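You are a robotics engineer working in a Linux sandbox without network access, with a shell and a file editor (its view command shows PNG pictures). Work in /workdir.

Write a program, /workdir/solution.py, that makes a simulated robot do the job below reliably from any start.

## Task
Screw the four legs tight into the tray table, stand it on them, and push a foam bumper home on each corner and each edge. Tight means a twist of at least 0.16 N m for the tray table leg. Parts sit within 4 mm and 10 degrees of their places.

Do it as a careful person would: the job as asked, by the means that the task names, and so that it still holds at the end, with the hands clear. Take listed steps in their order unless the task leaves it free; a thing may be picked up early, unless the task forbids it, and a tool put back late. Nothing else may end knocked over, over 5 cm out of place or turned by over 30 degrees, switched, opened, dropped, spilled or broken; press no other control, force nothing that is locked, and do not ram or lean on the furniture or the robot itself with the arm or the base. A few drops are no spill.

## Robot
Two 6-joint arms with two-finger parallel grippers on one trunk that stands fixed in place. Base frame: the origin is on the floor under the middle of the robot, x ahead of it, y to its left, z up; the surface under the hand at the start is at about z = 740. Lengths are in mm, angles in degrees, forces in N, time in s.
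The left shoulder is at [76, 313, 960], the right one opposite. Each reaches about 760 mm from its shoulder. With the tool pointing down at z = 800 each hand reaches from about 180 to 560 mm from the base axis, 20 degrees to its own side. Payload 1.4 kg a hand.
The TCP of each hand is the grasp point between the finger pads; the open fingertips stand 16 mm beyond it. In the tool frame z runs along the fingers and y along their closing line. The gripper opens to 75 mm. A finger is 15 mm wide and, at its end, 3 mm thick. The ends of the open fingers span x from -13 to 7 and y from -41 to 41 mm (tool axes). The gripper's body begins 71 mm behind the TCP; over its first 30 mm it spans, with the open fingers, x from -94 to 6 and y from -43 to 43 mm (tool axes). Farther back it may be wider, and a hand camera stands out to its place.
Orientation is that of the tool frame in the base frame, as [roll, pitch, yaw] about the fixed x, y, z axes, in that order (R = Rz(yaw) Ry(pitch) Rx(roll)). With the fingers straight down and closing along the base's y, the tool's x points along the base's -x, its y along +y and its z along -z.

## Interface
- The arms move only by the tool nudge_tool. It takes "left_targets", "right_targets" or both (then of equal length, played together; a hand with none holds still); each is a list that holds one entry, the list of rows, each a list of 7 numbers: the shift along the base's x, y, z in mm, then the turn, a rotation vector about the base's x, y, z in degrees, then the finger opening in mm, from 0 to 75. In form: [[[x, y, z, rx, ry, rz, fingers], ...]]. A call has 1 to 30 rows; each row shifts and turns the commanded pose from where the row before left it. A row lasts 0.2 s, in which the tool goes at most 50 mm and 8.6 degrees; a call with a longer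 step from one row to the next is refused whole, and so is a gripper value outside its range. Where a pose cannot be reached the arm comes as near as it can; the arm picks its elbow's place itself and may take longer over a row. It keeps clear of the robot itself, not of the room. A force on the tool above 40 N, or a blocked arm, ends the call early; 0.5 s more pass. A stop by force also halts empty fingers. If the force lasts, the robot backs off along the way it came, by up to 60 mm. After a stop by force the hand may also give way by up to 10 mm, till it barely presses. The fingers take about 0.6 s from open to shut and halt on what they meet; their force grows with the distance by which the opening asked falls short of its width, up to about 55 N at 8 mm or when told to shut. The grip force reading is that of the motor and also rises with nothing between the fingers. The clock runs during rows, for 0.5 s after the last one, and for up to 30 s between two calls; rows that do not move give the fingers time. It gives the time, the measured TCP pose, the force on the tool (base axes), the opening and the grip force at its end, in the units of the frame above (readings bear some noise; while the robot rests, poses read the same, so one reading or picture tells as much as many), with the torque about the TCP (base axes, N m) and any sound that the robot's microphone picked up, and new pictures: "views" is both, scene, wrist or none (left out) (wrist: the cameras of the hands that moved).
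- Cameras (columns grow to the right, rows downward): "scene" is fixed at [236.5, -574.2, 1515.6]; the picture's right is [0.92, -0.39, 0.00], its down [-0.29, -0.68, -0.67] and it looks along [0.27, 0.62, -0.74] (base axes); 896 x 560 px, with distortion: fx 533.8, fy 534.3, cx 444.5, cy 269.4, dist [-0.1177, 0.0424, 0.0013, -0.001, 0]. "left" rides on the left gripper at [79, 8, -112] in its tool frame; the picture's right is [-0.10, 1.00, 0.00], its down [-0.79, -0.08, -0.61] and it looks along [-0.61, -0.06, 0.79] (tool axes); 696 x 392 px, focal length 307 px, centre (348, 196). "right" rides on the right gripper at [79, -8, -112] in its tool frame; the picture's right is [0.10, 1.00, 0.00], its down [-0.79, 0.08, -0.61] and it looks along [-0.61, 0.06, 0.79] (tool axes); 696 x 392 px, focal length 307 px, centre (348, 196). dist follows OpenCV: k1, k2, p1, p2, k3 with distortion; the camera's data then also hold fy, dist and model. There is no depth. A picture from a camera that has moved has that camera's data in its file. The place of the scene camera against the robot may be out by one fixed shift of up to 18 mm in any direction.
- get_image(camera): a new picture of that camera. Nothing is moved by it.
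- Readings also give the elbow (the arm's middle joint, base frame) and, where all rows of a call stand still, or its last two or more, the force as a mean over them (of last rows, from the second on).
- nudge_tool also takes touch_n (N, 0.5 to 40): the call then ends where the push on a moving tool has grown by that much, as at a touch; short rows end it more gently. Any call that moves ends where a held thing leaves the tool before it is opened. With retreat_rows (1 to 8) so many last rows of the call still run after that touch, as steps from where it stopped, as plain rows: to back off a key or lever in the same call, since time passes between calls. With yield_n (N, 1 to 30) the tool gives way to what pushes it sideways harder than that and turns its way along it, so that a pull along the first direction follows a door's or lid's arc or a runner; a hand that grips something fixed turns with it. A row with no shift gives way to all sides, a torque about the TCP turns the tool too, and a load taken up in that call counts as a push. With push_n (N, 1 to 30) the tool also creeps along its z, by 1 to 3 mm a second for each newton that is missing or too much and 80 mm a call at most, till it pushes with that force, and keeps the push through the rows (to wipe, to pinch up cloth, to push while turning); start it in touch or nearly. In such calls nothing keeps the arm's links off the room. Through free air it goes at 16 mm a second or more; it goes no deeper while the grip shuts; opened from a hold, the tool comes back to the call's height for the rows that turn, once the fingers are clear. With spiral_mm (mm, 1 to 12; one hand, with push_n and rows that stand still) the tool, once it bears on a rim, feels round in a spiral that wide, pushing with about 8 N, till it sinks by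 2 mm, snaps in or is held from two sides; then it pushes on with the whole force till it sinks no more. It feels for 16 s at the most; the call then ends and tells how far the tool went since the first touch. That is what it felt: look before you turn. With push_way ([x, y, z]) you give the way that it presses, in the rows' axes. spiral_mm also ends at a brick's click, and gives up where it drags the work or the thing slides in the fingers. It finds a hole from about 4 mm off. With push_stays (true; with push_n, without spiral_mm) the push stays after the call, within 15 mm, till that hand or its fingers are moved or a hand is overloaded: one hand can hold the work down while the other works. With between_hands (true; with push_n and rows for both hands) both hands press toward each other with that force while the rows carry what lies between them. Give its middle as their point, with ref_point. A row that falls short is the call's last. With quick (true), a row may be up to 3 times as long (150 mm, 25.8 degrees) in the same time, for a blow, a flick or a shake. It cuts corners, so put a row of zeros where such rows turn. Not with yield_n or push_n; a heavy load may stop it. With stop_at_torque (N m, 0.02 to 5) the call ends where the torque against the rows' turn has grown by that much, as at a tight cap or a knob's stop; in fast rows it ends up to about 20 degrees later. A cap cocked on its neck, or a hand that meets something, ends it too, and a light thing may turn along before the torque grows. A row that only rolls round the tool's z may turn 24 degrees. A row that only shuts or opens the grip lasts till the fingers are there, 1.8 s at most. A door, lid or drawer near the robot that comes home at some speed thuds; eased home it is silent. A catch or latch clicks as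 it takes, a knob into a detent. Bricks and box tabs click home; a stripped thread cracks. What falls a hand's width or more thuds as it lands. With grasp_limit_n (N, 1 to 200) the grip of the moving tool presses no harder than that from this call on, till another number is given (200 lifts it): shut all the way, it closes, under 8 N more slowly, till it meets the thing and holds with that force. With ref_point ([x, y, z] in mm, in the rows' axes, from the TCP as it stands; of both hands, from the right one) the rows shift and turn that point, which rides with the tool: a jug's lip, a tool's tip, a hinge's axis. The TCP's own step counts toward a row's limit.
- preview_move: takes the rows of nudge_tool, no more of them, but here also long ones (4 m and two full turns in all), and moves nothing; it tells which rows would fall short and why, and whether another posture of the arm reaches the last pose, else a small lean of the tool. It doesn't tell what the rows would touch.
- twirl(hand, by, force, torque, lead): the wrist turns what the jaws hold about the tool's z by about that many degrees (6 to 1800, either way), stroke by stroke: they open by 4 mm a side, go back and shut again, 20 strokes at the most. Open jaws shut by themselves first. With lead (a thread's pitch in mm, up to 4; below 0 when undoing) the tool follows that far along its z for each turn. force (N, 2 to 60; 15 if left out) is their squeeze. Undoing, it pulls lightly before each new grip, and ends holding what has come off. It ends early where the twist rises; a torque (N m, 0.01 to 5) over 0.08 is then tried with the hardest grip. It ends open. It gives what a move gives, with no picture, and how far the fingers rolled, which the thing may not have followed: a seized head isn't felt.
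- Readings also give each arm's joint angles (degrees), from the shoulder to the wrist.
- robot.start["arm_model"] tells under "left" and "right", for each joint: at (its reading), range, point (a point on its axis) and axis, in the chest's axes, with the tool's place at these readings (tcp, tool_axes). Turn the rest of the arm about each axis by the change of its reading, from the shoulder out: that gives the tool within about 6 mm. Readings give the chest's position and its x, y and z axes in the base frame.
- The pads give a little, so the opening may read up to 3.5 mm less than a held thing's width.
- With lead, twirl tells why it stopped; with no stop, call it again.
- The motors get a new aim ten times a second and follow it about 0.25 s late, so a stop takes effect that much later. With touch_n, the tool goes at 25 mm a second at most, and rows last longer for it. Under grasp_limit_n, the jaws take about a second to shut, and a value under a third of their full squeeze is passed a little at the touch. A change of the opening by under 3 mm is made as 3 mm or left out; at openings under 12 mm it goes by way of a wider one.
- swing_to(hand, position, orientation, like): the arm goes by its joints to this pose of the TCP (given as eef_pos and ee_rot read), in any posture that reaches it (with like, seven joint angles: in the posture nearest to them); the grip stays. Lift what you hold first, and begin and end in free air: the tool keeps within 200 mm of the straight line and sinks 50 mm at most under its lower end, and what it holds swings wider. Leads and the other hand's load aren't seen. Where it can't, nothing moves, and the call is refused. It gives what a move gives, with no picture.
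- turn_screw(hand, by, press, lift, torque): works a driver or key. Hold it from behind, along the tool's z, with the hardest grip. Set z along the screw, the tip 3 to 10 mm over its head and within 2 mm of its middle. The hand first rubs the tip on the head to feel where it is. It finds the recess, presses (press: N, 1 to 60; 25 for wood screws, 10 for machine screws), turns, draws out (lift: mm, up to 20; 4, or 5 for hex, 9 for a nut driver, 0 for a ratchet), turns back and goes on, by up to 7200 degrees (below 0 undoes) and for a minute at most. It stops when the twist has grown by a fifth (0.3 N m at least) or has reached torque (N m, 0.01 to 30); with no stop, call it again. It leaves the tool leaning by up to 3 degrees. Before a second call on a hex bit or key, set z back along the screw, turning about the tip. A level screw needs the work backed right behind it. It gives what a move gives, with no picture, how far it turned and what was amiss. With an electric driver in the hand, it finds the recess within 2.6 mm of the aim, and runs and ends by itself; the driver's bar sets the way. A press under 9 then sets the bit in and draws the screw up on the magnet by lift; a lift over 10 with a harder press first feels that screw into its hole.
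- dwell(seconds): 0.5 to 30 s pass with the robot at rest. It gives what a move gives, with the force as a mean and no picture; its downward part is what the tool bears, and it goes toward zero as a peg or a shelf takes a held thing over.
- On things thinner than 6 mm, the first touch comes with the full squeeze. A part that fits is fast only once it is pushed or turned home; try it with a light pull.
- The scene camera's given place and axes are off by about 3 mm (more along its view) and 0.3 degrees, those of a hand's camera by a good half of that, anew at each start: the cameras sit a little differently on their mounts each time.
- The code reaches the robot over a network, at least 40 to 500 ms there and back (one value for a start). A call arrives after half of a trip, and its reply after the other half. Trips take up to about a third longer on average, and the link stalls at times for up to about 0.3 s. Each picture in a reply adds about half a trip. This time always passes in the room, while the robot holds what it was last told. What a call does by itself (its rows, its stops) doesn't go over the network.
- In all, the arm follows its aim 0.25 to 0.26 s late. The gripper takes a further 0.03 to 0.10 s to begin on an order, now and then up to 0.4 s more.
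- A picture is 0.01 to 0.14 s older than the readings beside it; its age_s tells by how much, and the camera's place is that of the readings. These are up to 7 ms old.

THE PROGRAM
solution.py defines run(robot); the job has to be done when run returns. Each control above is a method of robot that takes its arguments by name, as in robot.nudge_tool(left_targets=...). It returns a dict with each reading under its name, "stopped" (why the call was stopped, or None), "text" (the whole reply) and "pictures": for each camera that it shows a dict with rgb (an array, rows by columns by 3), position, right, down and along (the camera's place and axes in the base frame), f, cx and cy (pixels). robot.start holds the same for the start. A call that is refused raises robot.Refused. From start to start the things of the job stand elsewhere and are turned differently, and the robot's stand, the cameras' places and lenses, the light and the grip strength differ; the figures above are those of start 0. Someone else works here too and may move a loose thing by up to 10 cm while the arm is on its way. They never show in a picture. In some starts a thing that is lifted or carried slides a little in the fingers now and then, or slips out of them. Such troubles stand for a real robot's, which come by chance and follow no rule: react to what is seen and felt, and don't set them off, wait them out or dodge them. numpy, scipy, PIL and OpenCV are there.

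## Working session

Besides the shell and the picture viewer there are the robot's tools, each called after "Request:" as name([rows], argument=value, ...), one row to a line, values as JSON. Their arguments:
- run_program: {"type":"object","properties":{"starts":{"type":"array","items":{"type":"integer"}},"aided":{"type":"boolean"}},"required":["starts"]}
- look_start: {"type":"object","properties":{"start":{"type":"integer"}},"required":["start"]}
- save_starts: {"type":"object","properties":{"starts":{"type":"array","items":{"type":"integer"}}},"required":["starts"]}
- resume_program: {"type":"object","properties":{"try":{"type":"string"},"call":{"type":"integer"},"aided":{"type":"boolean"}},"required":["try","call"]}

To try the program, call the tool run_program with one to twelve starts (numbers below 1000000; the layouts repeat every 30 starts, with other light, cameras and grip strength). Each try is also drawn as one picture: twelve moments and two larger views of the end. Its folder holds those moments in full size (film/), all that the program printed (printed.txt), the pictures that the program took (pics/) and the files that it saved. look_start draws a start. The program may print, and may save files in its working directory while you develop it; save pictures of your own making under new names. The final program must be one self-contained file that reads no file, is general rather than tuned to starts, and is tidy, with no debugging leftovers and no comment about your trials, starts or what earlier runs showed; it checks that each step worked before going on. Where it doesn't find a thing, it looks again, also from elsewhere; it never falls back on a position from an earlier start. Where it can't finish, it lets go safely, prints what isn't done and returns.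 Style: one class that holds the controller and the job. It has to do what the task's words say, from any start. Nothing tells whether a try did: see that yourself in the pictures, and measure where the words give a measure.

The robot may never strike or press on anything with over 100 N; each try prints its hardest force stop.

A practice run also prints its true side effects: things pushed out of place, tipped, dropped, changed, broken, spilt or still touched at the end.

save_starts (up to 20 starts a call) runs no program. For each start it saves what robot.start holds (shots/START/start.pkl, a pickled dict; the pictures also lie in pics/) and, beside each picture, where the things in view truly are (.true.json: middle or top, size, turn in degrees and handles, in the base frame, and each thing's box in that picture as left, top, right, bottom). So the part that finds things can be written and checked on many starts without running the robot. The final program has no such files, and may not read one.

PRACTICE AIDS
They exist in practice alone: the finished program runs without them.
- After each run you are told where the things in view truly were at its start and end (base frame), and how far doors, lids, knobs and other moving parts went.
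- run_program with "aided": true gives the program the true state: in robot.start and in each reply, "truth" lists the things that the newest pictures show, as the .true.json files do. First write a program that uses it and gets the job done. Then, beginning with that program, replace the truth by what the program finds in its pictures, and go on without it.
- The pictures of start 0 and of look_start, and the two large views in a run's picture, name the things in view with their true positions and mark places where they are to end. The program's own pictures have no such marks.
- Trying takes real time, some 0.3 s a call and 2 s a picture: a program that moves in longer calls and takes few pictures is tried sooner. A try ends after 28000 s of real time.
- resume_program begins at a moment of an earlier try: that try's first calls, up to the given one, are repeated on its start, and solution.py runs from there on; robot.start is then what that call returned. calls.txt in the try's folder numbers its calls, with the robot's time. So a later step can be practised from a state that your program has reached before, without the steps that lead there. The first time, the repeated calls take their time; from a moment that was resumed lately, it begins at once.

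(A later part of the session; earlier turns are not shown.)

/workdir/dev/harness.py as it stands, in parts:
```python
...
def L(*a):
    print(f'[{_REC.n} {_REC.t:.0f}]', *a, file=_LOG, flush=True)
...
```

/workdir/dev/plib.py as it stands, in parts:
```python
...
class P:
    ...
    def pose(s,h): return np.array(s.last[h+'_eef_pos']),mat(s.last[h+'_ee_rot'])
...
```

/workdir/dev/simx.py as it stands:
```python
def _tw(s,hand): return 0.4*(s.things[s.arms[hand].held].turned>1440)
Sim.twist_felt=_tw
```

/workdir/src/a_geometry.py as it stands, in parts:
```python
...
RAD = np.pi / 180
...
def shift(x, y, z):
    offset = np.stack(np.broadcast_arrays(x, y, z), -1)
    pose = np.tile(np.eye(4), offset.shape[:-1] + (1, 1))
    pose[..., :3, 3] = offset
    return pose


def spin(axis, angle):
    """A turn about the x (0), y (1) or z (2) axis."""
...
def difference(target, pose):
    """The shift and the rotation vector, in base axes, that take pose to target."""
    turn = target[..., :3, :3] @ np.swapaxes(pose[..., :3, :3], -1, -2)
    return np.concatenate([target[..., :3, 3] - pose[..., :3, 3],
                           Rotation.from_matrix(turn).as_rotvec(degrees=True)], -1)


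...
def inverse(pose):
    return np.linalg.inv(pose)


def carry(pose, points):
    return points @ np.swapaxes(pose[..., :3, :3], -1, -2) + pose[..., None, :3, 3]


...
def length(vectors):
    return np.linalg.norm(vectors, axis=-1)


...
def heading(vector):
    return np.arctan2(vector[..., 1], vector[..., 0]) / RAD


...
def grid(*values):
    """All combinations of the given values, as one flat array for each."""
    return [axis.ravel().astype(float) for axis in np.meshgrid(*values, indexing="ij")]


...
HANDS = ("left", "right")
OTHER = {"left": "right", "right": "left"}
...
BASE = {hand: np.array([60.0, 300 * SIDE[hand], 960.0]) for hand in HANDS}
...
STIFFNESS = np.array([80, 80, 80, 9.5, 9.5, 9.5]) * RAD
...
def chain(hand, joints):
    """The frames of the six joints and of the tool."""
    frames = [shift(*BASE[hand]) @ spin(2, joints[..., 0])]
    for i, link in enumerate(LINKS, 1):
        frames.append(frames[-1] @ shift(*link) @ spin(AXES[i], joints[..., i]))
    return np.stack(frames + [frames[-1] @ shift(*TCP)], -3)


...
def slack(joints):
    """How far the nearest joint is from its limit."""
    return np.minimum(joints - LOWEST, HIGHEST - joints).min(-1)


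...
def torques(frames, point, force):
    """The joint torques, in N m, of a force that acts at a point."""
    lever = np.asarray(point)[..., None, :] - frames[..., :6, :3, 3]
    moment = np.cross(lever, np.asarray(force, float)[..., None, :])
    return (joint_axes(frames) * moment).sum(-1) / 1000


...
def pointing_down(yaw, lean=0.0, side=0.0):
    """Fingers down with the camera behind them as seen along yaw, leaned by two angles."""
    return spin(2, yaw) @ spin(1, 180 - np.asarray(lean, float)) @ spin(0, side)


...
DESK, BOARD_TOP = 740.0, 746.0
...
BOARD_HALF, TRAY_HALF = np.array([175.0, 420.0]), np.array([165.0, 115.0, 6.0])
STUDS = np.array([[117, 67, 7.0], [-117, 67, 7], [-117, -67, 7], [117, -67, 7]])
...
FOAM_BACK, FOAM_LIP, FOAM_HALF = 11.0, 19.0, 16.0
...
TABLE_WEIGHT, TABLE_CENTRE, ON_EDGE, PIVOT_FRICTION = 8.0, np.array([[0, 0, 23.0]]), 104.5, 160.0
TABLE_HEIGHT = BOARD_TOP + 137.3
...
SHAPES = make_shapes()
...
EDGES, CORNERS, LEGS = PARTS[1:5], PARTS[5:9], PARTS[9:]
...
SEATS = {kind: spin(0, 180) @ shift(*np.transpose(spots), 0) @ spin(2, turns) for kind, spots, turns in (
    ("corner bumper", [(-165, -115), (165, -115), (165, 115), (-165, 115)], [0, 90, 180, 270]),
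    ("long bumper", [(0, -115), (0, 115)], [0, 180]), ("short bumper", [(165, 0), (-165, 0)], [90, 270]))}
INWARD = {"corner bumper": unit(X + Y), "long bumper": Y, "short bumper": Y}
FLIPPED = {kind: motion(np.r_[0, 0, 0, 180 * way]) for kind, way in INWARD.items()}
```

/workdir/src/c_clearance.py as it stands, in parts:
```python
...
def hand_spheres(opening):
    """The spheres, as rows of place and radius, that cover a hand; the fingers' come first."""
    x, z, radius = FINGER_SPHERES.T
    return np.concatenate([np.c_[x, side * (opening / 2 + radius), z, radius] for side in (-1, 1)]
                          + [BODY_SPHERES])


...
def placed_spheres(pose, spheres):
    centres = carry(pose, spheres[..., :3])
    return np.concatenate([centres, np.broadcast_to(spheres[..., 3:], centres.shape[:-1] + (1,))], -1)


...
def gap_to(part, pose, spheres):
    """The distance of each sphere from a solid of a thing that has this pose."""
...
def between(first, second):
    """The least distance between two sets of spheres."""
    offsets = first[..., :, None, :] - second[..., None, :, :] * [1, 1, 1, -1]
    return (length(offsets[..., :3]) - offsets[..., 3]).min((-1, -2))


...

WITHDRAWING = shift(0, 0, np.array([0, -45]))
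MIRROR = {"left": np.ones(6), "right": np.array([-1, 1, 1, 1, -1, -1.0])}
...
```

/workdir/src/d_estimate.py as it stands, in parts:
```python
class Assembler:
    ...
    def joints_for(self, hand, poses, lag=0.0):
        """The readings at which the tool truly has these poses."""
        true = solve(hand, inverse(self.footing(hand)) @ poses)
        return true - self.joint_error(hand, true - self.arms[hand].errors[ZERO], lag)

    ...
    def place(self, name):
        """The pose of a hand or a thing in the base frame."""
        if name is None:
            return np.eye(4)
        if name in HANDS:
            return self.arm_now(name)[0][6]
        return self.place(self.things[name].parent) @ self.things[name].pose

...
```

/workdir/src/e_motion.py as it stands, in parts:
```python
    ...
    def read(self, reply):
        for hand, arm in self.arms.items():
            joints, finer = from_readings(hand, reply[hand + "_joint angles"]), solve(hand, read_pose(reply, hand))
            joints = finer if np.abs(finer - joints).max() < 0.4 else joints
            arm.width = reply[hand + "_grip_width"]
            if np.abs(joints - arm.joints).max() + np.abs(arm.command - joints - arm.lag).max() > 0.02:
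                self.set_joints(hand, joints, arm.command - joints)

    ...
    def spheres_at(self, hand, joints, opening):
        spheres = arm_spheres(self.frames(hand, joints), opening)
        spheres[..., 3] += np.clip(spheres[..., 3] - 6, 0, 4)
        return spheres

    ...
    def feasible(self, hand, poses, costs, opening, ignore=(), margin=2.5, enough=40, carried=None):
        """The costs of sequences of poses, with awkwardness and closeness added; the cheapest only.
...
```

```bash
cd /workdir; cat > src/i_bumpers.py <<'E'

    # ----------------------------------------------------------------------------------- bumpers

    def upright(self, name):
        """The half turn, if one is needed, that gives a bumper's frame an upward z axis."""
        return np.eye(4) if self.place(name)[2, 2] > 0 else FLIPPED[self.things[name].kind]

    def seat_frame(self, kind, index):
        return self.place("tray") @ SEATS[kind][index]

    def off_seat(self, name, index):
        """How a bumper lies from one of its places, in the axes of that place."""
        seat = self.seat_frame(self.things[name].kind, index)
        return difference(inverse(seat) @ self.place(name) @ self.upright(name), np.eye(4))

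    def wrist_load(self, hand, poses, forces):
        """The readings at these poses, and the commands that exert these forces there."""
        joints = self.joints_for(hand, poses)
        frames = chain(hand, joints)
        return joints, joints + torques(frames, frames[..., 6, :3, 3], forces) / STIFFNESS

    def seat_costs(self, hand, kind, index):
        """For each grasp on a bumper, how awkward it is to bring it to this place and push it on."""
        seat, (grasps, costs) = self.seat_frame(kind, index), BUMPER_GRASPS[kind]
        ways = np.stack([seat @ entry_way(kind, grasp)[0][[0, 1]] @ grasp for grasp in grasps])
        ways = np.concatenate([ways, (seat @ grasps)[:, None] @ WITHDRAWING], 1)
        joints, commands = self.wrist_load(hand, ways[:, 2], seat[:3, :3] @ INWARD[kind] * PUSHES[-1])
        costs = costs + (length(commands - joints) / 40) ** 2 + np.maximum(-slack(commands), 0) / 2
        return self.feasible(hand, ways, np.where(slack(commands) > -8, costs, np.inf), 34, margin=0.5, enough=200)

    def plan_hold(self, hand, kind, index, grasp):
        """Where the other hand best presses on the table against a push on this place, or None."""
        other, seat, table, count = OTHER[hand], self.seat_frame(kind, index), self.place("tray"), 4000
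        way, push = seat[:3, :3] @ INWARD[kind], PUSHES[-2]
        spots = carry(table, self.random.uniform((-120, -75, -6), (120, 75, -6), (count, 3)))
        yaw, lean, side, roll = self.random.uniform((-10, -25, -35, -110), (10, 50, 35, 110), (count, 4)).T
        poses = (shift(*spots.T) @ pointing_down(heading(spots - BASE[other]) + yaw, lean, side)
                 @ spin(2, roll) @ shift(-2, 0, -16))
        force, rest = -HOLD_DOWN * Z - COUNTER * push * way, (1 - COUNTER) * push * way
        borne = TABLE_WEIGHT + HOLD_DOWN
        centre = (HOLD_DOWN * (spots - table[:3, 3]) + rest * (TABLE_HEIGHT - BOARD_TOP)) / borne
        room = (STUDS[0, :2] - np.abs(centre @ table[:3, :2])).min(1)
        centre += table[:3, 3]
        turning = (np.cross(seat[:3, 3] - centre, push * way) + np.cross(spots - centre, force))[:, 2]
        joints, commands = self.wrist_load(other, poses, force)
        costs = (np.abs(turning) / borne / 25) ** 2 + 20 / np.maximum(room, 1) + (length((commands - joints)[:, 3:]) / 14) ** 2
        costs[(room < 5) | (slack(commands) < 0) | (poses[:, 2, 2] > -0.7)] = np.inf
        own = self.wrist_load(hand, seat @ grasp, push * way)
        own = [self.spheres_at(hand, readings, 34) for readings in (
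            own[1], own[0], self.joints_for(hand, seat @ entry_way(kind, grasp)[0][1] @ grasp))]
        costs = self.feasible(other, poses[:, None] @ WITHDRAWING, costs, 0, ["tray"], enough=300)
        best = np.argsort(costs)[:min(300, np.isfinite(costs).sum())]
        if not len(best):
            return None
        gaps = between(self.spheres_at(other, joints[best], 0), np.concatenate(own[1:]))
        overlaps = np.maximum(10 - between(self.spheres_at(other, commands[best], 0), own[0]), 0)
        costs = np.where(gaps > 22, costs[best] + 30 / np.maximum(gaps, 1) + overlaps / 8, np.inf)
        i = np.argmin(costs)
        L("   hold", costs[i], "spot", carry(inverse(table), spots[best[i]][None])[0], "room", room[best[i]], "turning", turning[best[i]], "gap", gaps[i], "overlap", overlaps[i], (commands - joints)[best[i]])
        return SimpleNamespace(pose=inverse(table) @ poses[best[i]], cost=costs[i]) if np.isfinite(costs[i]) else None
E
cat >> src/c_clearance.py <<'E'
E
python3 - <<'E'
p='/workdir/src/c_clearance.py';s=open(p).read()
s=s.replace('''WITHDRAWING = shift''','''def bumper_grasps(kind):
    """Grasps across an upright bumper whose fingertips will stay above the table top, and their costs."""
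    spots = {"corner bumper": [36], "long bumper": (-40, -20, 0, 20, 40), "short bumper": (-15, 0, 15)}[kind]
    along, lean, roll = grid(spots, np.arange(-60, 61, 7.5), (0, 180))
    grasps = pointing_down(0, lean) @ spin(2, roll)
    tips = placed_spheres(grasps, hand_spheres(30))
    lowest = (tips[..., 2] - tips[..., 3]).min(1)
    grasps = shift(along - 10 * grasps[:, 0, 2], 4, TRAY_HALF[2] + 2 - lowest) @ grasps
    if kind != "corner bumper":
        return grasps, (lean / 50) ** 2 + (along / 35) ** 2
    keep = gap_to(SHAPES[kind].solids[1], np.eye(4), placed_spheres(grasps, hand_spheres(38))).min(1) > 0
    mirrored = np.eye(4)[[1, 0, 2, 3]] @ grasps[keep] @ np.diag([1, -1, 1, 1])
    return np.concatenate([grasps[keep], mirrored]), np.tile((lean[keep] / 50) ** 2, 2)


def entry_way(kind, grasp):
    """The poses and forces, in the frame of its place, that bring a bumper's slot onto the table's rim.

    Tilted, it slides down the rim till its upper lip lands on the top.  A corner bumper then slides
    along to the other rim; an edge bumper has first felt for a corner bumper with its leading end.
    """
    if kind == "corner bumper":
        steps = [(-55, 55, 45, 0, 0, 0, 0, 0), (-25, 29, 4, 8, 0, 0, 0, 0), (-25, 18, 4, 8, 0, 0, 2, 0),
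                 (-25, 17, -1, 8, 0, 0, 2, -4), (-25, 16, 0, 2, 0, 0, 3, -3), (-15, 15, 0, 0, 0, 3, 3, -3)]
    else:
        yaw = 8 / SHAPES[kind].solids[0].half[0] / RAD
        steps = [(0, 70, 45, 0, 0, 0, 0, 0), (-3.5, 36, 4, 8, 0, 0, 0, 0), (-3.5, 27, 4, 8, yaw, 0, 0.5, 0),
                 (2, 27, 4, 8, yaw, 2.5, 0.5, 0), (1, 18, 4, 8, 0, 1, 2.5, 0), (0, 17, -1, 8, 0, 0, 2.5, -4),
                 (0, 15, 0, 0, 0, 0, 3, -3)]
    along, out, up, tilt, yaw, *forces = np.transpose(steps)
    lip = shift(0, FOAM_LIP, TRAY_HALF[2])
    poses = shift(along, -out, up) @ lip @ spin(2, yaw) @ spin(0, -tilt) @ inverse(lip)
    if abs(grasp[0, 1]) > 0.7:
        swap = np.eye(4)[[1, 0, 2, 3]]
        return swap @ poses @ swap, np.transpose(forces)[:, [1, 0, 2]]
    return poses, np.transpose(forces)


BUMPER_GRASPS = {kind: bumper_grasps(kind) for kind in SEATS}
PUSHES, HOLD_DOWN, COUNTER = (17.0, 21.0, 25.0), 26.0, 0.5
WITHDRAWING = shift''')
open(p,'w').write(s)
E
cat > dev/m_b3.py <<'E'
def main(a):
    import itertools
    T0=a.place('tray')
    for x,y,yaw in eval(os.environ['TP']):
        a.things['tray'].pose=shift(x,y,T0[2,3])@spin(2,yaw)@spin(0,180)
        for n in EDGES+CORNERS+['leaflet','board']: a.things[n].pose[:2,3]=[2000,0]
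        out=[]
        for kind in SEATS:
            for i in range(len(SEATS[kind])):
                best=None
                for h in HANDS:
                    c=a.seat_costs(h,kind,i)
                    if np.isfinite(c.min()):
                        g=BUMPER_GRASPS[kind][0][np.argmin(c)];L(kind,i,h,a.seat_frame(kind,i)[:2,3],c.min(),np.isfinite(c).sum(),a.wrist_load(h,a.seat_frame(kind,i)@g,a.seat_frame(kind,i)[:3,:3]@INWARD[kind]*25));p=a.plan_hold(h,kind,i,g)
                        if p and (best is None or c.min()+p.cost<best[0]): best=(c.min()+p.cost,h[0],c.min(),p.cost)
                out.append(f'{best[1]}{best[2]:.1f}+{best[3]:.1f}' if best else '-----')
        print(x,y,yaw,out)
E
TP="[(400,0,90)]" python3 dev/sim.py m_b3 025_start22:247 -v | cut -c1-220
```

```text
corner bumper 0 right [ 515. -165.] 2.626318259377841 5 (array([17.9, 32.7, 77.2, 54.3,  6. , 20.8]), array([ 24.9,  33.1,  79.4,  71. , -16.4,  25.1]))
   hold 1.7104392582312005 spot [-25.7  -7.2  -6. ] room 31.52333012596582 turning -311.0795744132683 gap 52.02389264378664 overlap 0.9624810472520124 [ 0.1  8.2  4.2 -1.1 -4.3  1.3]
corner bumper 1 left [515. 165.] 2.1774985925063537 9 (array([ -2.9,  40. ,  82.5,  48.7,  46.1, -93.2]), array([-10.7,  40.4,  85.4,  64.4,  57.8, -88.6]))
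   hold 1.1912580458994206 spot [78.  26.3 -6. ] room 57.11724887201339 turning 65.51545120560729 gap 70.17645110452126 overlap 0.9506298947142326 [-0.   8.9  4.6  2.6 -1.7  0.4]
corner bumper 2 left [285. 165.] 2.145295320246049 29 (array([ -5.8,  -5. , 143.2,  30.5,  45.9, -97.4]), array([  -6.5,   -5.5,  139.1,   12.5,   50.5, -102.1]))
   hold 1.023106781158105 spot [ 66.2 -23.   -6. ] room 54.592603480777996 turning -176.2357767006194 gap 86.59762158120029 overlap 0.0 [ 3.6  8.5  5.2  4.3  3.1 -0.8]
corner bumper 2 right [285. 165.] 2.671388649069335 7 (array([  78.9,   44.3,   75.9,   43.7,   52.2, -104. ]), array([ 70. ,  44.5,  78. ,  55. ,  64.4, -99.5]))
   hold inf spot [119.  -59.4  -6. ] room 51.578003160993156 turning 39.130276294032285 gap -12.08035459966078 overlap 36.9969477617006 [ 0.4  6.5  6.   9.1  0.7 -1. ]
corner bumper 3 left [ 285. -165.] 2.7724816367759377 4 (array([-63.1,  37.2,  68.9,  46.6,  10.7,  25.8]), array([-54.5,  37.4,  70.3,  57.5, -13. ,  30.4]))
   hold inf spot [-87.1 -39.5  -6. ] room 66.80646460899494 turning 118.31061826230007 gap -49.5585639489751 overlap 59.91866225927872 [-0.5  6.9  5.8  7.9  0.5 -0.1]
corner bumper 3 right [ 285. -165.] 2.1348859684476227 27 (array([  2.6,  -1.1, 140.4,  37. , -43.6,  97.1]), array([  3.5,  -1.7, 136.3,  18.8, -51.7, 101.6]))
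   hold 1.177404383721616 spot [-75.2 -36.4  -6. ] room 64.83459023963357 turning 233.1710890226044 gap 69.8450080740942 overlap 0.0 [-3.7  8.8  5.3  5.5 -3.6  1.1]
long bumper 0 left [515.  -0.] 4.411548262659833 4 (array([-17.5,  34.5,  80. ,  31.2,  56.8,  58.3]), array([-22.2,  34.6,  83.8,  56.4,  72. ,  51.7]))
   hold 1.549561076693909 spot [-21.1  45.3  -6. ] room 59.25057097002283 turning 390.6130961975943 gap 43.82297811427087 overlap 0.0 [-2.1  8.1  4.4  0.1  1.6  0. ]
long bumper 1 left [285.   0.] 2.613625656732973 42 (array([-59.3,  31.1,  79.1,  63.4,   0.6,  31.5]), array([-53.4,  30.7,  76.6,  44.7, -20.8,  38.1]))
   hold 6.120662692742259 spot [-56.3  -7.4  -6. ] room 30.276052939650462 turning -1043.2863687235906 gap 44.88520820772402 overlap 13.823077673831108 [ 1.7  7.5  5.7  6.8  7.7 -0.9]
long bumper 1 right [285.   0.] 2.6032843893433637 41 (array([ 56.4,  30.8,  80.4,  67.1,   0.8, -30.3]), array([ 51. ,  30.3,  77.6,  47. ,  21.6, -36.9]))
   hold 4.256552969760241 spot [60.5  7.9 -6. ] room 18.529256424070553 turning 1120.5412375071626 gap 64.61336600815348 overlap 0.0 [-1.9  7.9  5.9  9.1 -8.6  1.7]
short bumper 0 left [400. 165.] 2.0853227612638747 30 (array([-35.1, -10.2, 139.7,  -2.8, -26.6, -22.8]), array([-41. , -10.4, 136.8, -17.6,  -3.2, -29.4]))
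   hold 0.7876829719106606 spot [-19.9  -2.7  -6. ] room 59.41440664906712 turning -50.1715978924622 gap 141.4230894871972 overlap 0.0 [ 2.5  7.4  4.5  2.6  3.8 -0.9]
short bumper 1 right [ 400. -165.] 2.0734871976405955 28 (array([ 31.1,  -8.7, 139.8,  -0.6,  25.8,  24. ]), array([ 37. ,  -9. , 137. , -14.7,   2.1,  30.6]))
   hold 0.8715043503758548 spot [37.8 -7.6 -6. ] room 45.718787176240184 turning 140.59488273161514 gap 135.097426865867 overlap 0.0 [-2.5  7.5  4.5  0.7 -0.3 -0.2]
400 0 90 ['r2.6+1.7', 'l2.2+1.2', 'l2.1+1.0', 'r2.1+1.2', 'l4.4+1.5', 'r2.6+4.3', 'l2.1+0.8', 'r2.1+0.9']
== 025_start22:247 calls 0 pics 0 t 0 cpu 3
```

```bash
cd /workdir; ls; wc -l src/*.py dev/*.py; cat build.py
```

```text
build.py
dev
k0.py
maps.py
pics
runs
shots
solution.py
src
start0
summ.py
   363 src/a_geometry.py
   244 src/b_pictures.py
   111 src/c_clearance.py
   395 src/d_estimate.py
   336 src/e_motion.py
   178 src/f_handling.py
   255 src/g_legs.py
   161 src/h_turn.py
    60 src/i_bumpers.py
    20 dev/bl.py
    14 dev/c0.py
    16 dev/c1.py
    14 dev/f0.py
    38 dev/f1.py
    48 dev/f2.py
    42 dev/f3.py
    15 dev/f4.py
    10 dev/g0.py
    33 dev/g1.py
     6 dev/guard.py
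   105 dev/harness.py
    10 dev/inh.py
    14 dev/jl.py
    15 dev/k1.py
    22 dev/kp.py
    58 dev/lib.py
    53 dev/m_b1.py
    16 dev/m_b2.py
    17 dev/m_b3.py
    12 dev/m_dbg.py
     6 dev/m_legs.py
    28 dev/m_p1.py
    17 dev/m_p2.py
    19 dev/m_p3.py
    16 dev/m_p4.py
    20 dev/m_p5.py
     3 dev/m_survey.py
     5 dev/m_t1.py
     6 dev/m_t2.py
    16 dev/m_x.py
    31 dev/mock.py
    11 dev/mont.py
    12 dev/ov.py
    32 dev/p1.py
    34 dev/p2.py
    83 dev/plib.py
    10 dev/res.py
    20 dev/res2.py
     3 dev/s1.py
     7 dev/s2.py
    10 dev/s3.py
    17 dev/s4.py
     6 dev/s5.py
     8 dev/s6.py
    44 dev/sim.py
     2 dev/simx.py
    45 dev/t1.py
    33 dev/t2.py
    11 dev/t3.py
    28 dev/t4.py
    19 dev/t5.py
    23 dev/t6.py
    22 dev/t7.py
   150 dev/v0.py
     9 dev/v1.py
    11 dev/x.py
  3498 total
"""build.py [final | MAIN [run call]]"""
import sys,glob,pickle,zlib,base64
src=''.join(open(f).read() for f in sorted(glob.glob('/workdir/src/[a-y]_*.py')))
if sys.argv[1]=='final': src+=open('/workdir/src/z_run.py').read()
else:
    src+=open('/workdir/dev/harness.py').read()+open(f'/workdir/dev/{sys.argv[1]}.py').read()
    if len(sys.argv)>2:
        n=int(sys.argv[3]);m=pickle.load(open(f'/workdir/runs/{sys.argv[2]}/trace.pkl','rb'))['marks'][n]
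        src+=f'\nRESUME=({n},{base64.b64encode(zlib.compress(m))!r})\n'
compile(src,'solution.py','exec');open('/workdir/solution.py','w').write(src);print(len(src.split('\n')),'lines')
```

```bash
cd /workdir; cat src/a_geometry.py
```

```text
"""Assembles a tray table: four legs, a turn onto its feet, eight foam bumpers.

Lengths are in mm, angles in degrees, forces in N.  Poses are 4 x 4 matrices, and most helpers
take whole stacks of them.  One Kalman filter holds the errors of both arms and the poses of all
things; the hand cameras feed it with the outlines that they see.
"""
from types import SimpleNamespace

import cv2
import numpy as np
from scipy import ndimage
from scipy.spatial import ConvexHull
from scipy.spatial.transform import Rotation

RAD = np.pi / 180
X, Y, Z = np.eye(3)

# ---------------------------------------------------------------------------------------- poses


def shift(x, y, z):
    offset = np.stack(np.broadcast_arrays(x, y, z), -1)
    pose = np.tile(np.eye(4), offset.shape[:-1] + (1, 1))
    pose[..., :3, 3] = offset
    return pose


def spin(axis, angle):
    """A turn about the x (0), y (1) or z (2) axis."""
    angle = np.asarray(angle, float) * RAD
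    pose = np.tile(np.eye(4), angle.shape + (1, 1))
    i, j = (axis + 1) % 3, (axis + 2) % 3
    pose[..., i, i] = pose[..., j, j] = np.cos(angle)
    pose[..., j, i] = np.sin(angle)
    pose[..., i, j] = -np.sin(angle)
    return pose


def motion(twist):
    """The pose for a shift and a rotation vector."""
    pose = shift(*twist[:3])
    pose[:3, :3] = Rotation.from_rotvec(twist[3:], degrees=True).as_matrix()
    return pose


def difference(target, pose):
    """The shift and the rotation vector, in base axes, that take pose to target."""
    turn = target[..., :3, :3] @ np.swapaxes(pose[..., :3, :3], -1, -2)
    return np.concatenate([target[..., :3, 3] - pose[..., :3, 3],
                           Rotation.from_matrix(turn).as_rotvec(degrees=True)], -1)


def moved(pose, twist):
    """The pose shifted and turned about its own origin, in base axes."""
    return shift(*pose[:3, 3]) @ motion(np.asarray(twist, float)) @ shift(*-pose[:3, 3]) @ pose


def inverse(pose):
    return np.linalg.inv(pose)


def carry(pose, points):
    return points @ np.swapaxes(pose[..., :3, :3], -1, -2) + pose[..., None, :3, 3]


def adjoint(pose):
    """Takes a twist in the pose's frame to the frame that the pose is given in."""
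    matrix = np.kron(np.eye(2), pose[:3, :3])
    matrix[:3, 3:] = np.cross(pose[:3, 3], pose[:3, :3].T).T * RAD
    return matrix


def length(vectors):
    return np.linalg.norm(vectors, axis=-1)


def unit(vectors):
    return vectors / np.maximum(length(vectors), 1e-9)[..., None]


def heading(vector):
    return np.arctan2(vector[..., 1], vector[..., 0]) / RAD


def wrapped(angle, period=360):
    return (angle + period / 2) % period - period / 2


def aligning(vector, target):
    """The smallest rotation vector that takes one direction to another."""
    axis = np.cross(vector, target)
    return unit(axis) * np.arctan2(length(axis), vector @ target) / RAD


def grid(*values):
    """All combinations of the given values, as one flat array for each."""
    return [axis.ravel().astype(float) for axis in np.meshgrid(*values, indexing="ij")]


# ----------------------------------------------------------------------------------------- arms

HANDS = ("left", "right")
OTHER = {"left": "right", "right": "left"}
SIDE = {"left": 1.0, "right": -1.0}
BASE = {hand: np.array([60.0, 300 * SIDE[hand], 960.0]) for hand in HANDS}
LINKS = ((20, 0, 0), (0, 0, 264), (-60, 0, 245), (0, 0, 74), (0, 0, 0))
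AXES = (2, 1, 1, 1, 0, 2)
TCP = (44, 0, 166.3)
LOWEST = np.array([-146, -86, 16, -87.5, -84, -117.0])
HIGHEST = np.array([146, 116, 173, 87.5, 84, 117.0])
STIFFNESS = np.array([80, 80, 80, 9.5, 9.5, 9.5]) * RAD
FRICTION = np.array([0.4, 1.1, 0.9, 0.7, 0.7, 0.7])
LEAD_ROWS = np.array([0, 0, 0, 1.0, 1.0, 1.0])
FLEX = 0.06

# An arm's errors: joint zeros, sag under weight, backlash, slow drift, its base, its camera.
ZERO, SAG, PLAY, DRIFT, FOOT, MOUNT = (slice(6 * i, 6 * i + 6) for i in range(6))
ERROR_MEAN = np.array([[0, 0, 0, 0, 0, 0], [0, 0.04, -0.05, 0.7, 0.9, 0],
                       [-0.15, -0.08, 0, -0.08, -0.1, -0.29], [0, 0, 0, 0, 0, 0],
                       [0, 0, 0, 0, -0.8, -0.2], [0, 0, 0, 0, 0, 0]]).ravel()
ERROR_SPREAD = np.array([[0.7, 1.2, 1.5, 3.5, 2.8, 2.8], [0.01, 0.08, 0.08, 0.5, 0.5, 0.3],
                         [0.1, 0.1, 0.1, 0.1, 0.1, 0.15], [0.05, 0.06, 0.06, 0.13, 0.13, 0.18],
                         [14, 10, 6, 1, 1, 1], [1.2, 1.2, 1.2, 0.2, 0.2, 0.2]]).ravel()


def chain(hand, joints):
    """The frames of the six joints and of the tool."""
    frames = [shift(*BASE[hand]) @ spin(2, joints[..., 0])]
    for i, link in enumerate(LINKS, 1):
        frames.append(frames[-1] @ shift(*link) @ spin(AXES[i], joints[..., i]))
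    return np.stack(frames + [frames[-1] @ shift(*TCP)], -3)


def tool(hand, joints):
    return chain(hand, joints)[..., 6, :, :]


def solve(hand, pose):
    """The joint angles for a tool pose; a pose that is too far gets a straight elbow."""
    x, y, z = np.moveaxis((pose @ inverse(shift(*TCP)))[..., :3, 3] - BASE[hand], -1, 0)
    swivel = np.arctan2(y, x) / RAD
    local = spin(2, -swivel) @ pose
    pitch = (np.arctan2(local[..., 0, 2], local[..., 2, 2]) / RAD + 60) % 360 - 60
    side = np.arcsin(np.clip(-local[..., 1, 2], -1, 1)) / RAD
    roll = np.arctan2(local[..., 1, 0], local[..., 1, 1]) / RAD
    out, up = np.hypot(x, y) - 20 - 74 * np.sin(pitch * RAD), z - 74 * np.cos(pitch * RAD)
    fore = np.hypot(60, 245)
    bend = np.arccos(np.clip((out ** 2 + up ** 2 - 264 ** 2 - fore ** 2) / (528 * fore), -1, 1))
    shoulder = (np.arctan2(out, up) - np.arctan2(fore * np.sin(bend), 264 + fore * np.cos(bend)))
    shoulder, elbow = shoulder / RAD, (bend + np.arctan2(60, 245)) / RAD
    return np.stack([swivel, shoulder, elbow, pitch - shoulder - elbow, side, roll], -1)


def slack(joints):
    """How far the nearest joint is from its limit."""
    return np.minimum(joints - LOWEST, HIGHEST - joints).min(-1)


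def joint_axes(frames):
    return np.stack([frames[..., i, :3, axis] for i, axis in enumerate(AXES)], -2)


def torques(frames, point, force):
    """The joint torques, in N m, of a force that acts at a point."""
    lever = np.asarray(point)[..., None, :] - frames[..., :6, :3, 3]
    moment = np.cross(lever, np.asarray(force, float)[..., None, :])
    return (joint_axes(frames) * moment).sum(-1) / 1000


def own_weight(frames):
    """The joint torques from the weight of the arm."""
    masses = ((1, 1.5, (0, 0, 132)), (2, 1.0, (-30, 0, 122)), (3, 0.45, (0, 0, 37)),
              (4, 0.4, (0, 0, 15)), (5, 0.75, (8, 0, 65)))
    return sum(torques(frames, (frames[..., link, :, :] @ shift(*middle))[..., :3, 3],
                       -9.81 * mass * Z) * (np.arange(6) <= link) for link, mass, middle in masses)


def from_readings(hand, angles):
    sign = -SIDE[hand]
    return np.array([sign * angles[0], angles[1], angles[3], angles[4],
                     sign * (angles[5] - 90), sign * angles[6]], float)


def read_pose(reply, hand):
    pose = shift(*reply[hand + "_eef_pos"])
    pose[:3, :3] = Rotation.from_euler("xyz", reply[hand + "_ee_rot"], degrees=True).as_matrix()
    return pose


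def to_readings(hand, joints):
    sign = -SIDE[hand]
    return [float(angle) for angle in (sign * joints[0], joints[1], 0, joints[2], joints[3],
                                       sign * joints[4] + 90, sign * joints[5])]


def pointing_down(yaw, lean=0.0, side=0.0):
    """Fingers down with the camera behind them as seen along yaw, leaned by two angles."""
    return spin(2, yaw) @ spin(1, 180 - np.asarray(lean, float)) @ spin(0, side)


# --------------------------------------------------------------------------------------- things

DESK, BOARD_TOP = 740.0, 746.0
PLAIN, BLUE, FOAM, WOOD, LEG_WOOD, DARK, HIDDEN = range(7)
EDGE_BIAS = np.array([0, 1.0, 0.3, -0.15, 0.2, 0.2, 0])
BOARD_HALF, TRAY_HALF = np.array([175.0, 420.0]), np.array([165.0, 115.0, 6.0])
STUDS = np.array([[117, 67, 7.0], [-117, 67, 7], [-117, -67, 7], [117, -67, 7]])
LEG_RADIUS, FOOT_RADIUS, LEG_HALF, STUD_LENGTH, PLATE_RADIUS = 16.0, 14.0, 65.0, 15.0, 20.7
FOAM_BACK, FOAM_LIP, FOAM_HALF = 11.0, 19.0, 16.0
LEG_OPENING, GRASP_OPENING, TOP_GRIP, TRAY_FRICTION, THREAD = 54.0, 45.0, 25.0, 3.5, 4 * 360
TABLE_WEIGHT, TABLE_CENTRE, ON_EDGE, PIVOT_FRICTION = 8.0, np.array([[0, 0, 23.0]]), 104.5, 160.0
TABLE_HEIGHT = BOARD_TOP + 137.3
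TABLE_SECTION = np.array([[0, side * y, z] for side in (-1, 1) for y, z in ((115, -6), (115, 6), (81, 137.0))])


def block(xs, ys, zs):
    return np.stack(grid(xs, ys, zs), -1)


def drum(radii, zs, middle=(0, 0)):
    angles = np.arange(32) * np.pi / 16
    (angle, z), radius = grid(angles, zs), grid(angles, radii)[1]
    return np.stack([middle[0] + radius * np.cos(angle), middle[1] + radius * np.sin(angle), z], -1)


def convex(corners, colour):
    """A convex piece: its planes, and points on its edges with the normals on both sides."""
    hull = ConvexHull(corners)
    samples = []
    for face, neighbours in enumerate(hull.neighbors):
        for k, other in enumerate(neighbours):
            normals = hull.equations[[face, other], :3]
            if other > face and normals[0] @ normals[1] < 0.9999:
                a, b = corners[np.delete(hull.simplices[face], k)]
                count = max(1, round(length(b - a) / 4))
                samples += [[a + (b - a) * (i + 0.5) / count, (b - a) / count, *normals,
                             unit(normals.sum(0))] for i in range(count)]
    middle = corners.mean(0)
    return SimpleNamespace(planes=np.unique(hull.equations.round(4), axis=0), colour=colour,
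                           samples=np.array(samples), middle=middle,
                           radius=length(corners - middle).max())


def plate_rim(centre):
    """The circle where the tray's wood ends at a stud's plate."""
    angle = np.arange(32) * np.pi / 16
    radial = np.stack([np.cos(angle), np.sin(angle), 0 * angle], -1)
    samples = np.stack([centre - Z / 2 + PLATE_RADIUS * radial, np.cross(Z, radial) * 4,
                        0 * radial + Z, 0 * radial, -radial], 1)
    return SimpleNamespace(planes=None, colour=WOOD, samples=samples)


def foam_pieces(end, is_corner=False):
    """Two lips and a back along x; the slot's floor lies at y = 0 and it opens to +y."""
    def line(y, z):
        if not is_corner:
            return [(-end, y, z), (end, y, z)]
        if y >= 0:
            return [(y, y, z), (end, y, z)]
        return [(y * np.sin(a), y * np.cos(a), z) for a in (0, np.pi / 8, np.pi / 4)] + [(end, y, z)]

    cos, sin = np.cos(np.linspace(0, np.pi / 2, 5)), np.sin(np.linspace(0, np.pi / 2, 5))
    lip = np.concatenate([np.c_[10 - FOAM_BACK - 10 * cos, FOAM_HALF - 10 + 10 * sin],
                          np.c_[FOAM_LIP - 4 + 4 * cos, FOAM_HALF - 4 + 4 * sin],
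                          np.c_[FOAM_LIP - 4 + 4 * cos, 10 - 4 * sin]])
    back = np.stack(grid((-FOAM_BACK, 0), (-7, 7)), -1)
    return [np.concatenate([line(y, z) for y, z in profile]) for profile in (lip, lip * [1, -1], back)]


def rolling(table, angles):
    """The poses of the table as it rolls over its long edges and feet, without sliding."""
    poses = [table]
    for turned in table @ spin(0, angles):
        points = carry(turned, TABLE_SECTION)
        lowest = np.argmin(points[:, 2])
        offset = carry(poses[-1], TABLE_SECTION)[lowest] - points[lowest]
        poses.append(shift(*offset[:2], BOARD_TOP - points[lowest, 2]) @ turned)
    return np.array(poses[1:])


def solid(xs, ys, zs, is_round=False, frame=np.eye(4)):
    """A box or an upright drum that the arms keep clear of."""
    spans = np.array([xs, ys, zs], float)
    return SimpleNamespace(frame=frame @ shift(*spans.mean(1)), half=np.ptp(spans, axis=1) / 2,
                           is_round=is_round)


def shape(pieces, solids, rests, spacing=10):
    """A kind of thing.  Rests are the ways it can lie on a level at z = 0."""
    seen = [piece for piece in pieces if piece.colour != PLAIN]
    samples = np.concatenate([piece.samples for piece in seen])
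    colours = np.concatenate([[piece.colour] * len(piece.samples) for piece in seen])
    inside = samples[:, 0] - samples[:, 4] * spacing / 4
    if spacing > 30:
        inside[::2] = 0.7 * inside[::2] + 0.3 * inside.mean(0)
    chosen, distance = [], length(inside)
    for _ in range(56):
        chosen.append(np.argmax(distance))
        distance = np.minimum(distance, length(inside - inside[chosen[-1]]))
    spheres = []
    for part in solids:
        radius = max(part.half.min(), 12 if part.half.max() > 12 else 0)
        centres = block(*(np.linspace(-1, 1, int(np.ceil(span / radius * 1.6)) + 1) * span
                          for span in np.maximum(part.half - radius - 2, 0)))
        spheres.append(np.c_[carry(part.frame, centres), np.full(len(centres), radius + 2)])
    return SimpleNamespace(pieces=pieces, samples=samples, colours=colours, solids=solids,
                           probes=inside[chosen], probe_colours=colours[chosen], rests=rests,
                           spheres=np.concatenate(spheres or [np.zeros((0, 4))]), spacing=spacing)


def make_shapes():
    across, tall, wide = (-FOAM_BACK, FOAM_LIP), (-FOAM_HALF, FOAM_HALF), (-LEG_RADIUS, LEG_RADIUS)
    flat, on_back = shift(0, 0, FOAM_HALF), shift(0, 0, FOAM_BACK) @ spin(0, 90)
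    shapes = {}
    for kind, half in (("long bumper", 113), ("short bumper", 63)):
        shapes[kind] = shape([convex(piece, FOAM) for piece in foam_pieces(half)],
                             [solid((-half, half), across, tall)],
                             [flat, on_back, shift(0, 0, FOAM_LIP) @ spin(0, -90)])
    arm = foam_pieces(49, True)
    shapes["corner bumper"] = shape(
        [convex(piece, FOAM) for piece in arm + [piece[:, [1, 0, 2]] for piece in arm]],
        [solid((-FOAM_BACK, 49), across, tall), solid(across, (-FOAM_BACK, 49), tall)],
        [flat, on_back, shift(0, 0, 47) @ spin(0, -90) @ spin(2, 45)], spacing=8)
    shapes["leg"] = shape(
        [convex(drum((LEG_RADIUS, FOOT_RADIUS), (-LEG_HALF, 53)), LEG_WOOD),
         convex(drum((FOOT_RADIUS + 0.2, FOOT_RADIUS, FOOT_RADIUS - 1.2), (53, 63.8, LEG_HALF)), DARK)],
        [solid(wide, wide, (-LEG_HALF, LEG_HALF), True)],
        [shift(0, 0, 14) @ spin(0, 90), shift(0, 0, 30) @ spin(0, 70), shift(0, 0, 30) @ spin(0, 110),
         shift(0, 0, LEG_HALF), shift(0, 0, LEG_HALF) @ spin(0, 180)])
    slab = np.concatenate([block((-165, 165), (-115, 115), (-4, 4)),
                           block((-163.2, 163.2), (-113.2, 113.2), (-6, 6))])
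    shapes["tray"] = shape(
        [convex(slab, WOOD)] + [convex(drum([PLATE_RADIUS] * 2, (6, 7), stud), PLAIN) for stud in STUDS]
        + [plate_rim(stud) for stud in STUDS],
        [solid((-165, 165), (-115, 115), (-6, 6))]
        + [solid((x - 4, x + 4), (y - 4, y + 4), (z, z + STUD_LENGTH), True) for x, y, z in STUDS],
        [shift(0, 0, 6)], spacing=22)
    shapes["board"] = shape([convex(block((-175, 175), (-420, 420), (-6, 0)), BLUE)], [],
                            [np.eye(4)], spacing=40)
    sheet = shift(-96, 0, DESK - BOARD_TOP) @ spin(1, 26.8)
    drawings = ([(193, 193), (155, 224), (76, 193), (113, 163)], [(47, 90), (16, 108), (-46, 84), (-22, 63)],
                [(-85, 100), (-185, 100), (-185, 32), (-85, 32)])
    shapes["leaflet"] = shape(
        [convex(carry(sheet, block((0.5, 1), (-210, 210), (0, 297))), PLAIN)]
        + [convex(carry(sheet, np.array([(x, y, z) for x in (0, 0.3) for y, z in drawing])), WOOD)
           for drawing in drawings],
        [solid((-2, 70), (-211, 211), (-40, 298), frame=sheet)], [np.eye(4)], spacing=25)
    return shapes


SHAPES = make_shapes()
PARTS = (["tray"] + [f"{kind} {i + 1}" for kind, count in
                     (("long bumper", 2), ("short bumper", 2), ("corner bumper", 4), ("leg", 4))
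                     for i in range(count)])
EDGES, CORNERS, LEGS = PARTS[1:5], PARTS[5:9], PARTS[9:]


# The places of the bumpers in the tray's frame, the way each goes on, and the half turn that leaves it the same.
SEATS = {kind: spin(0, 180) @ shift(*np.transpose(spots), 0) @ spin(2, turns) for kind, spots, turns in (
    ("corner bumper", [(-165, -115), (165, -115), (165, 115), (-165, 115)], [0, 90, 180, 270]),
    ("long bumper", [(0, -115), (0, 115)], [0, 180]), ("short bumper", [(165, 0), (-165, 0)], [90, 270]))}
INWARD = {"corner bumper": unit(X + Y), "long bumper": Y, "short bumper": Y}
FLIPPED = {kind: motion(np.r_[0, 0, 0, 180 * way]) for kind, way in INWARD.items()}
```

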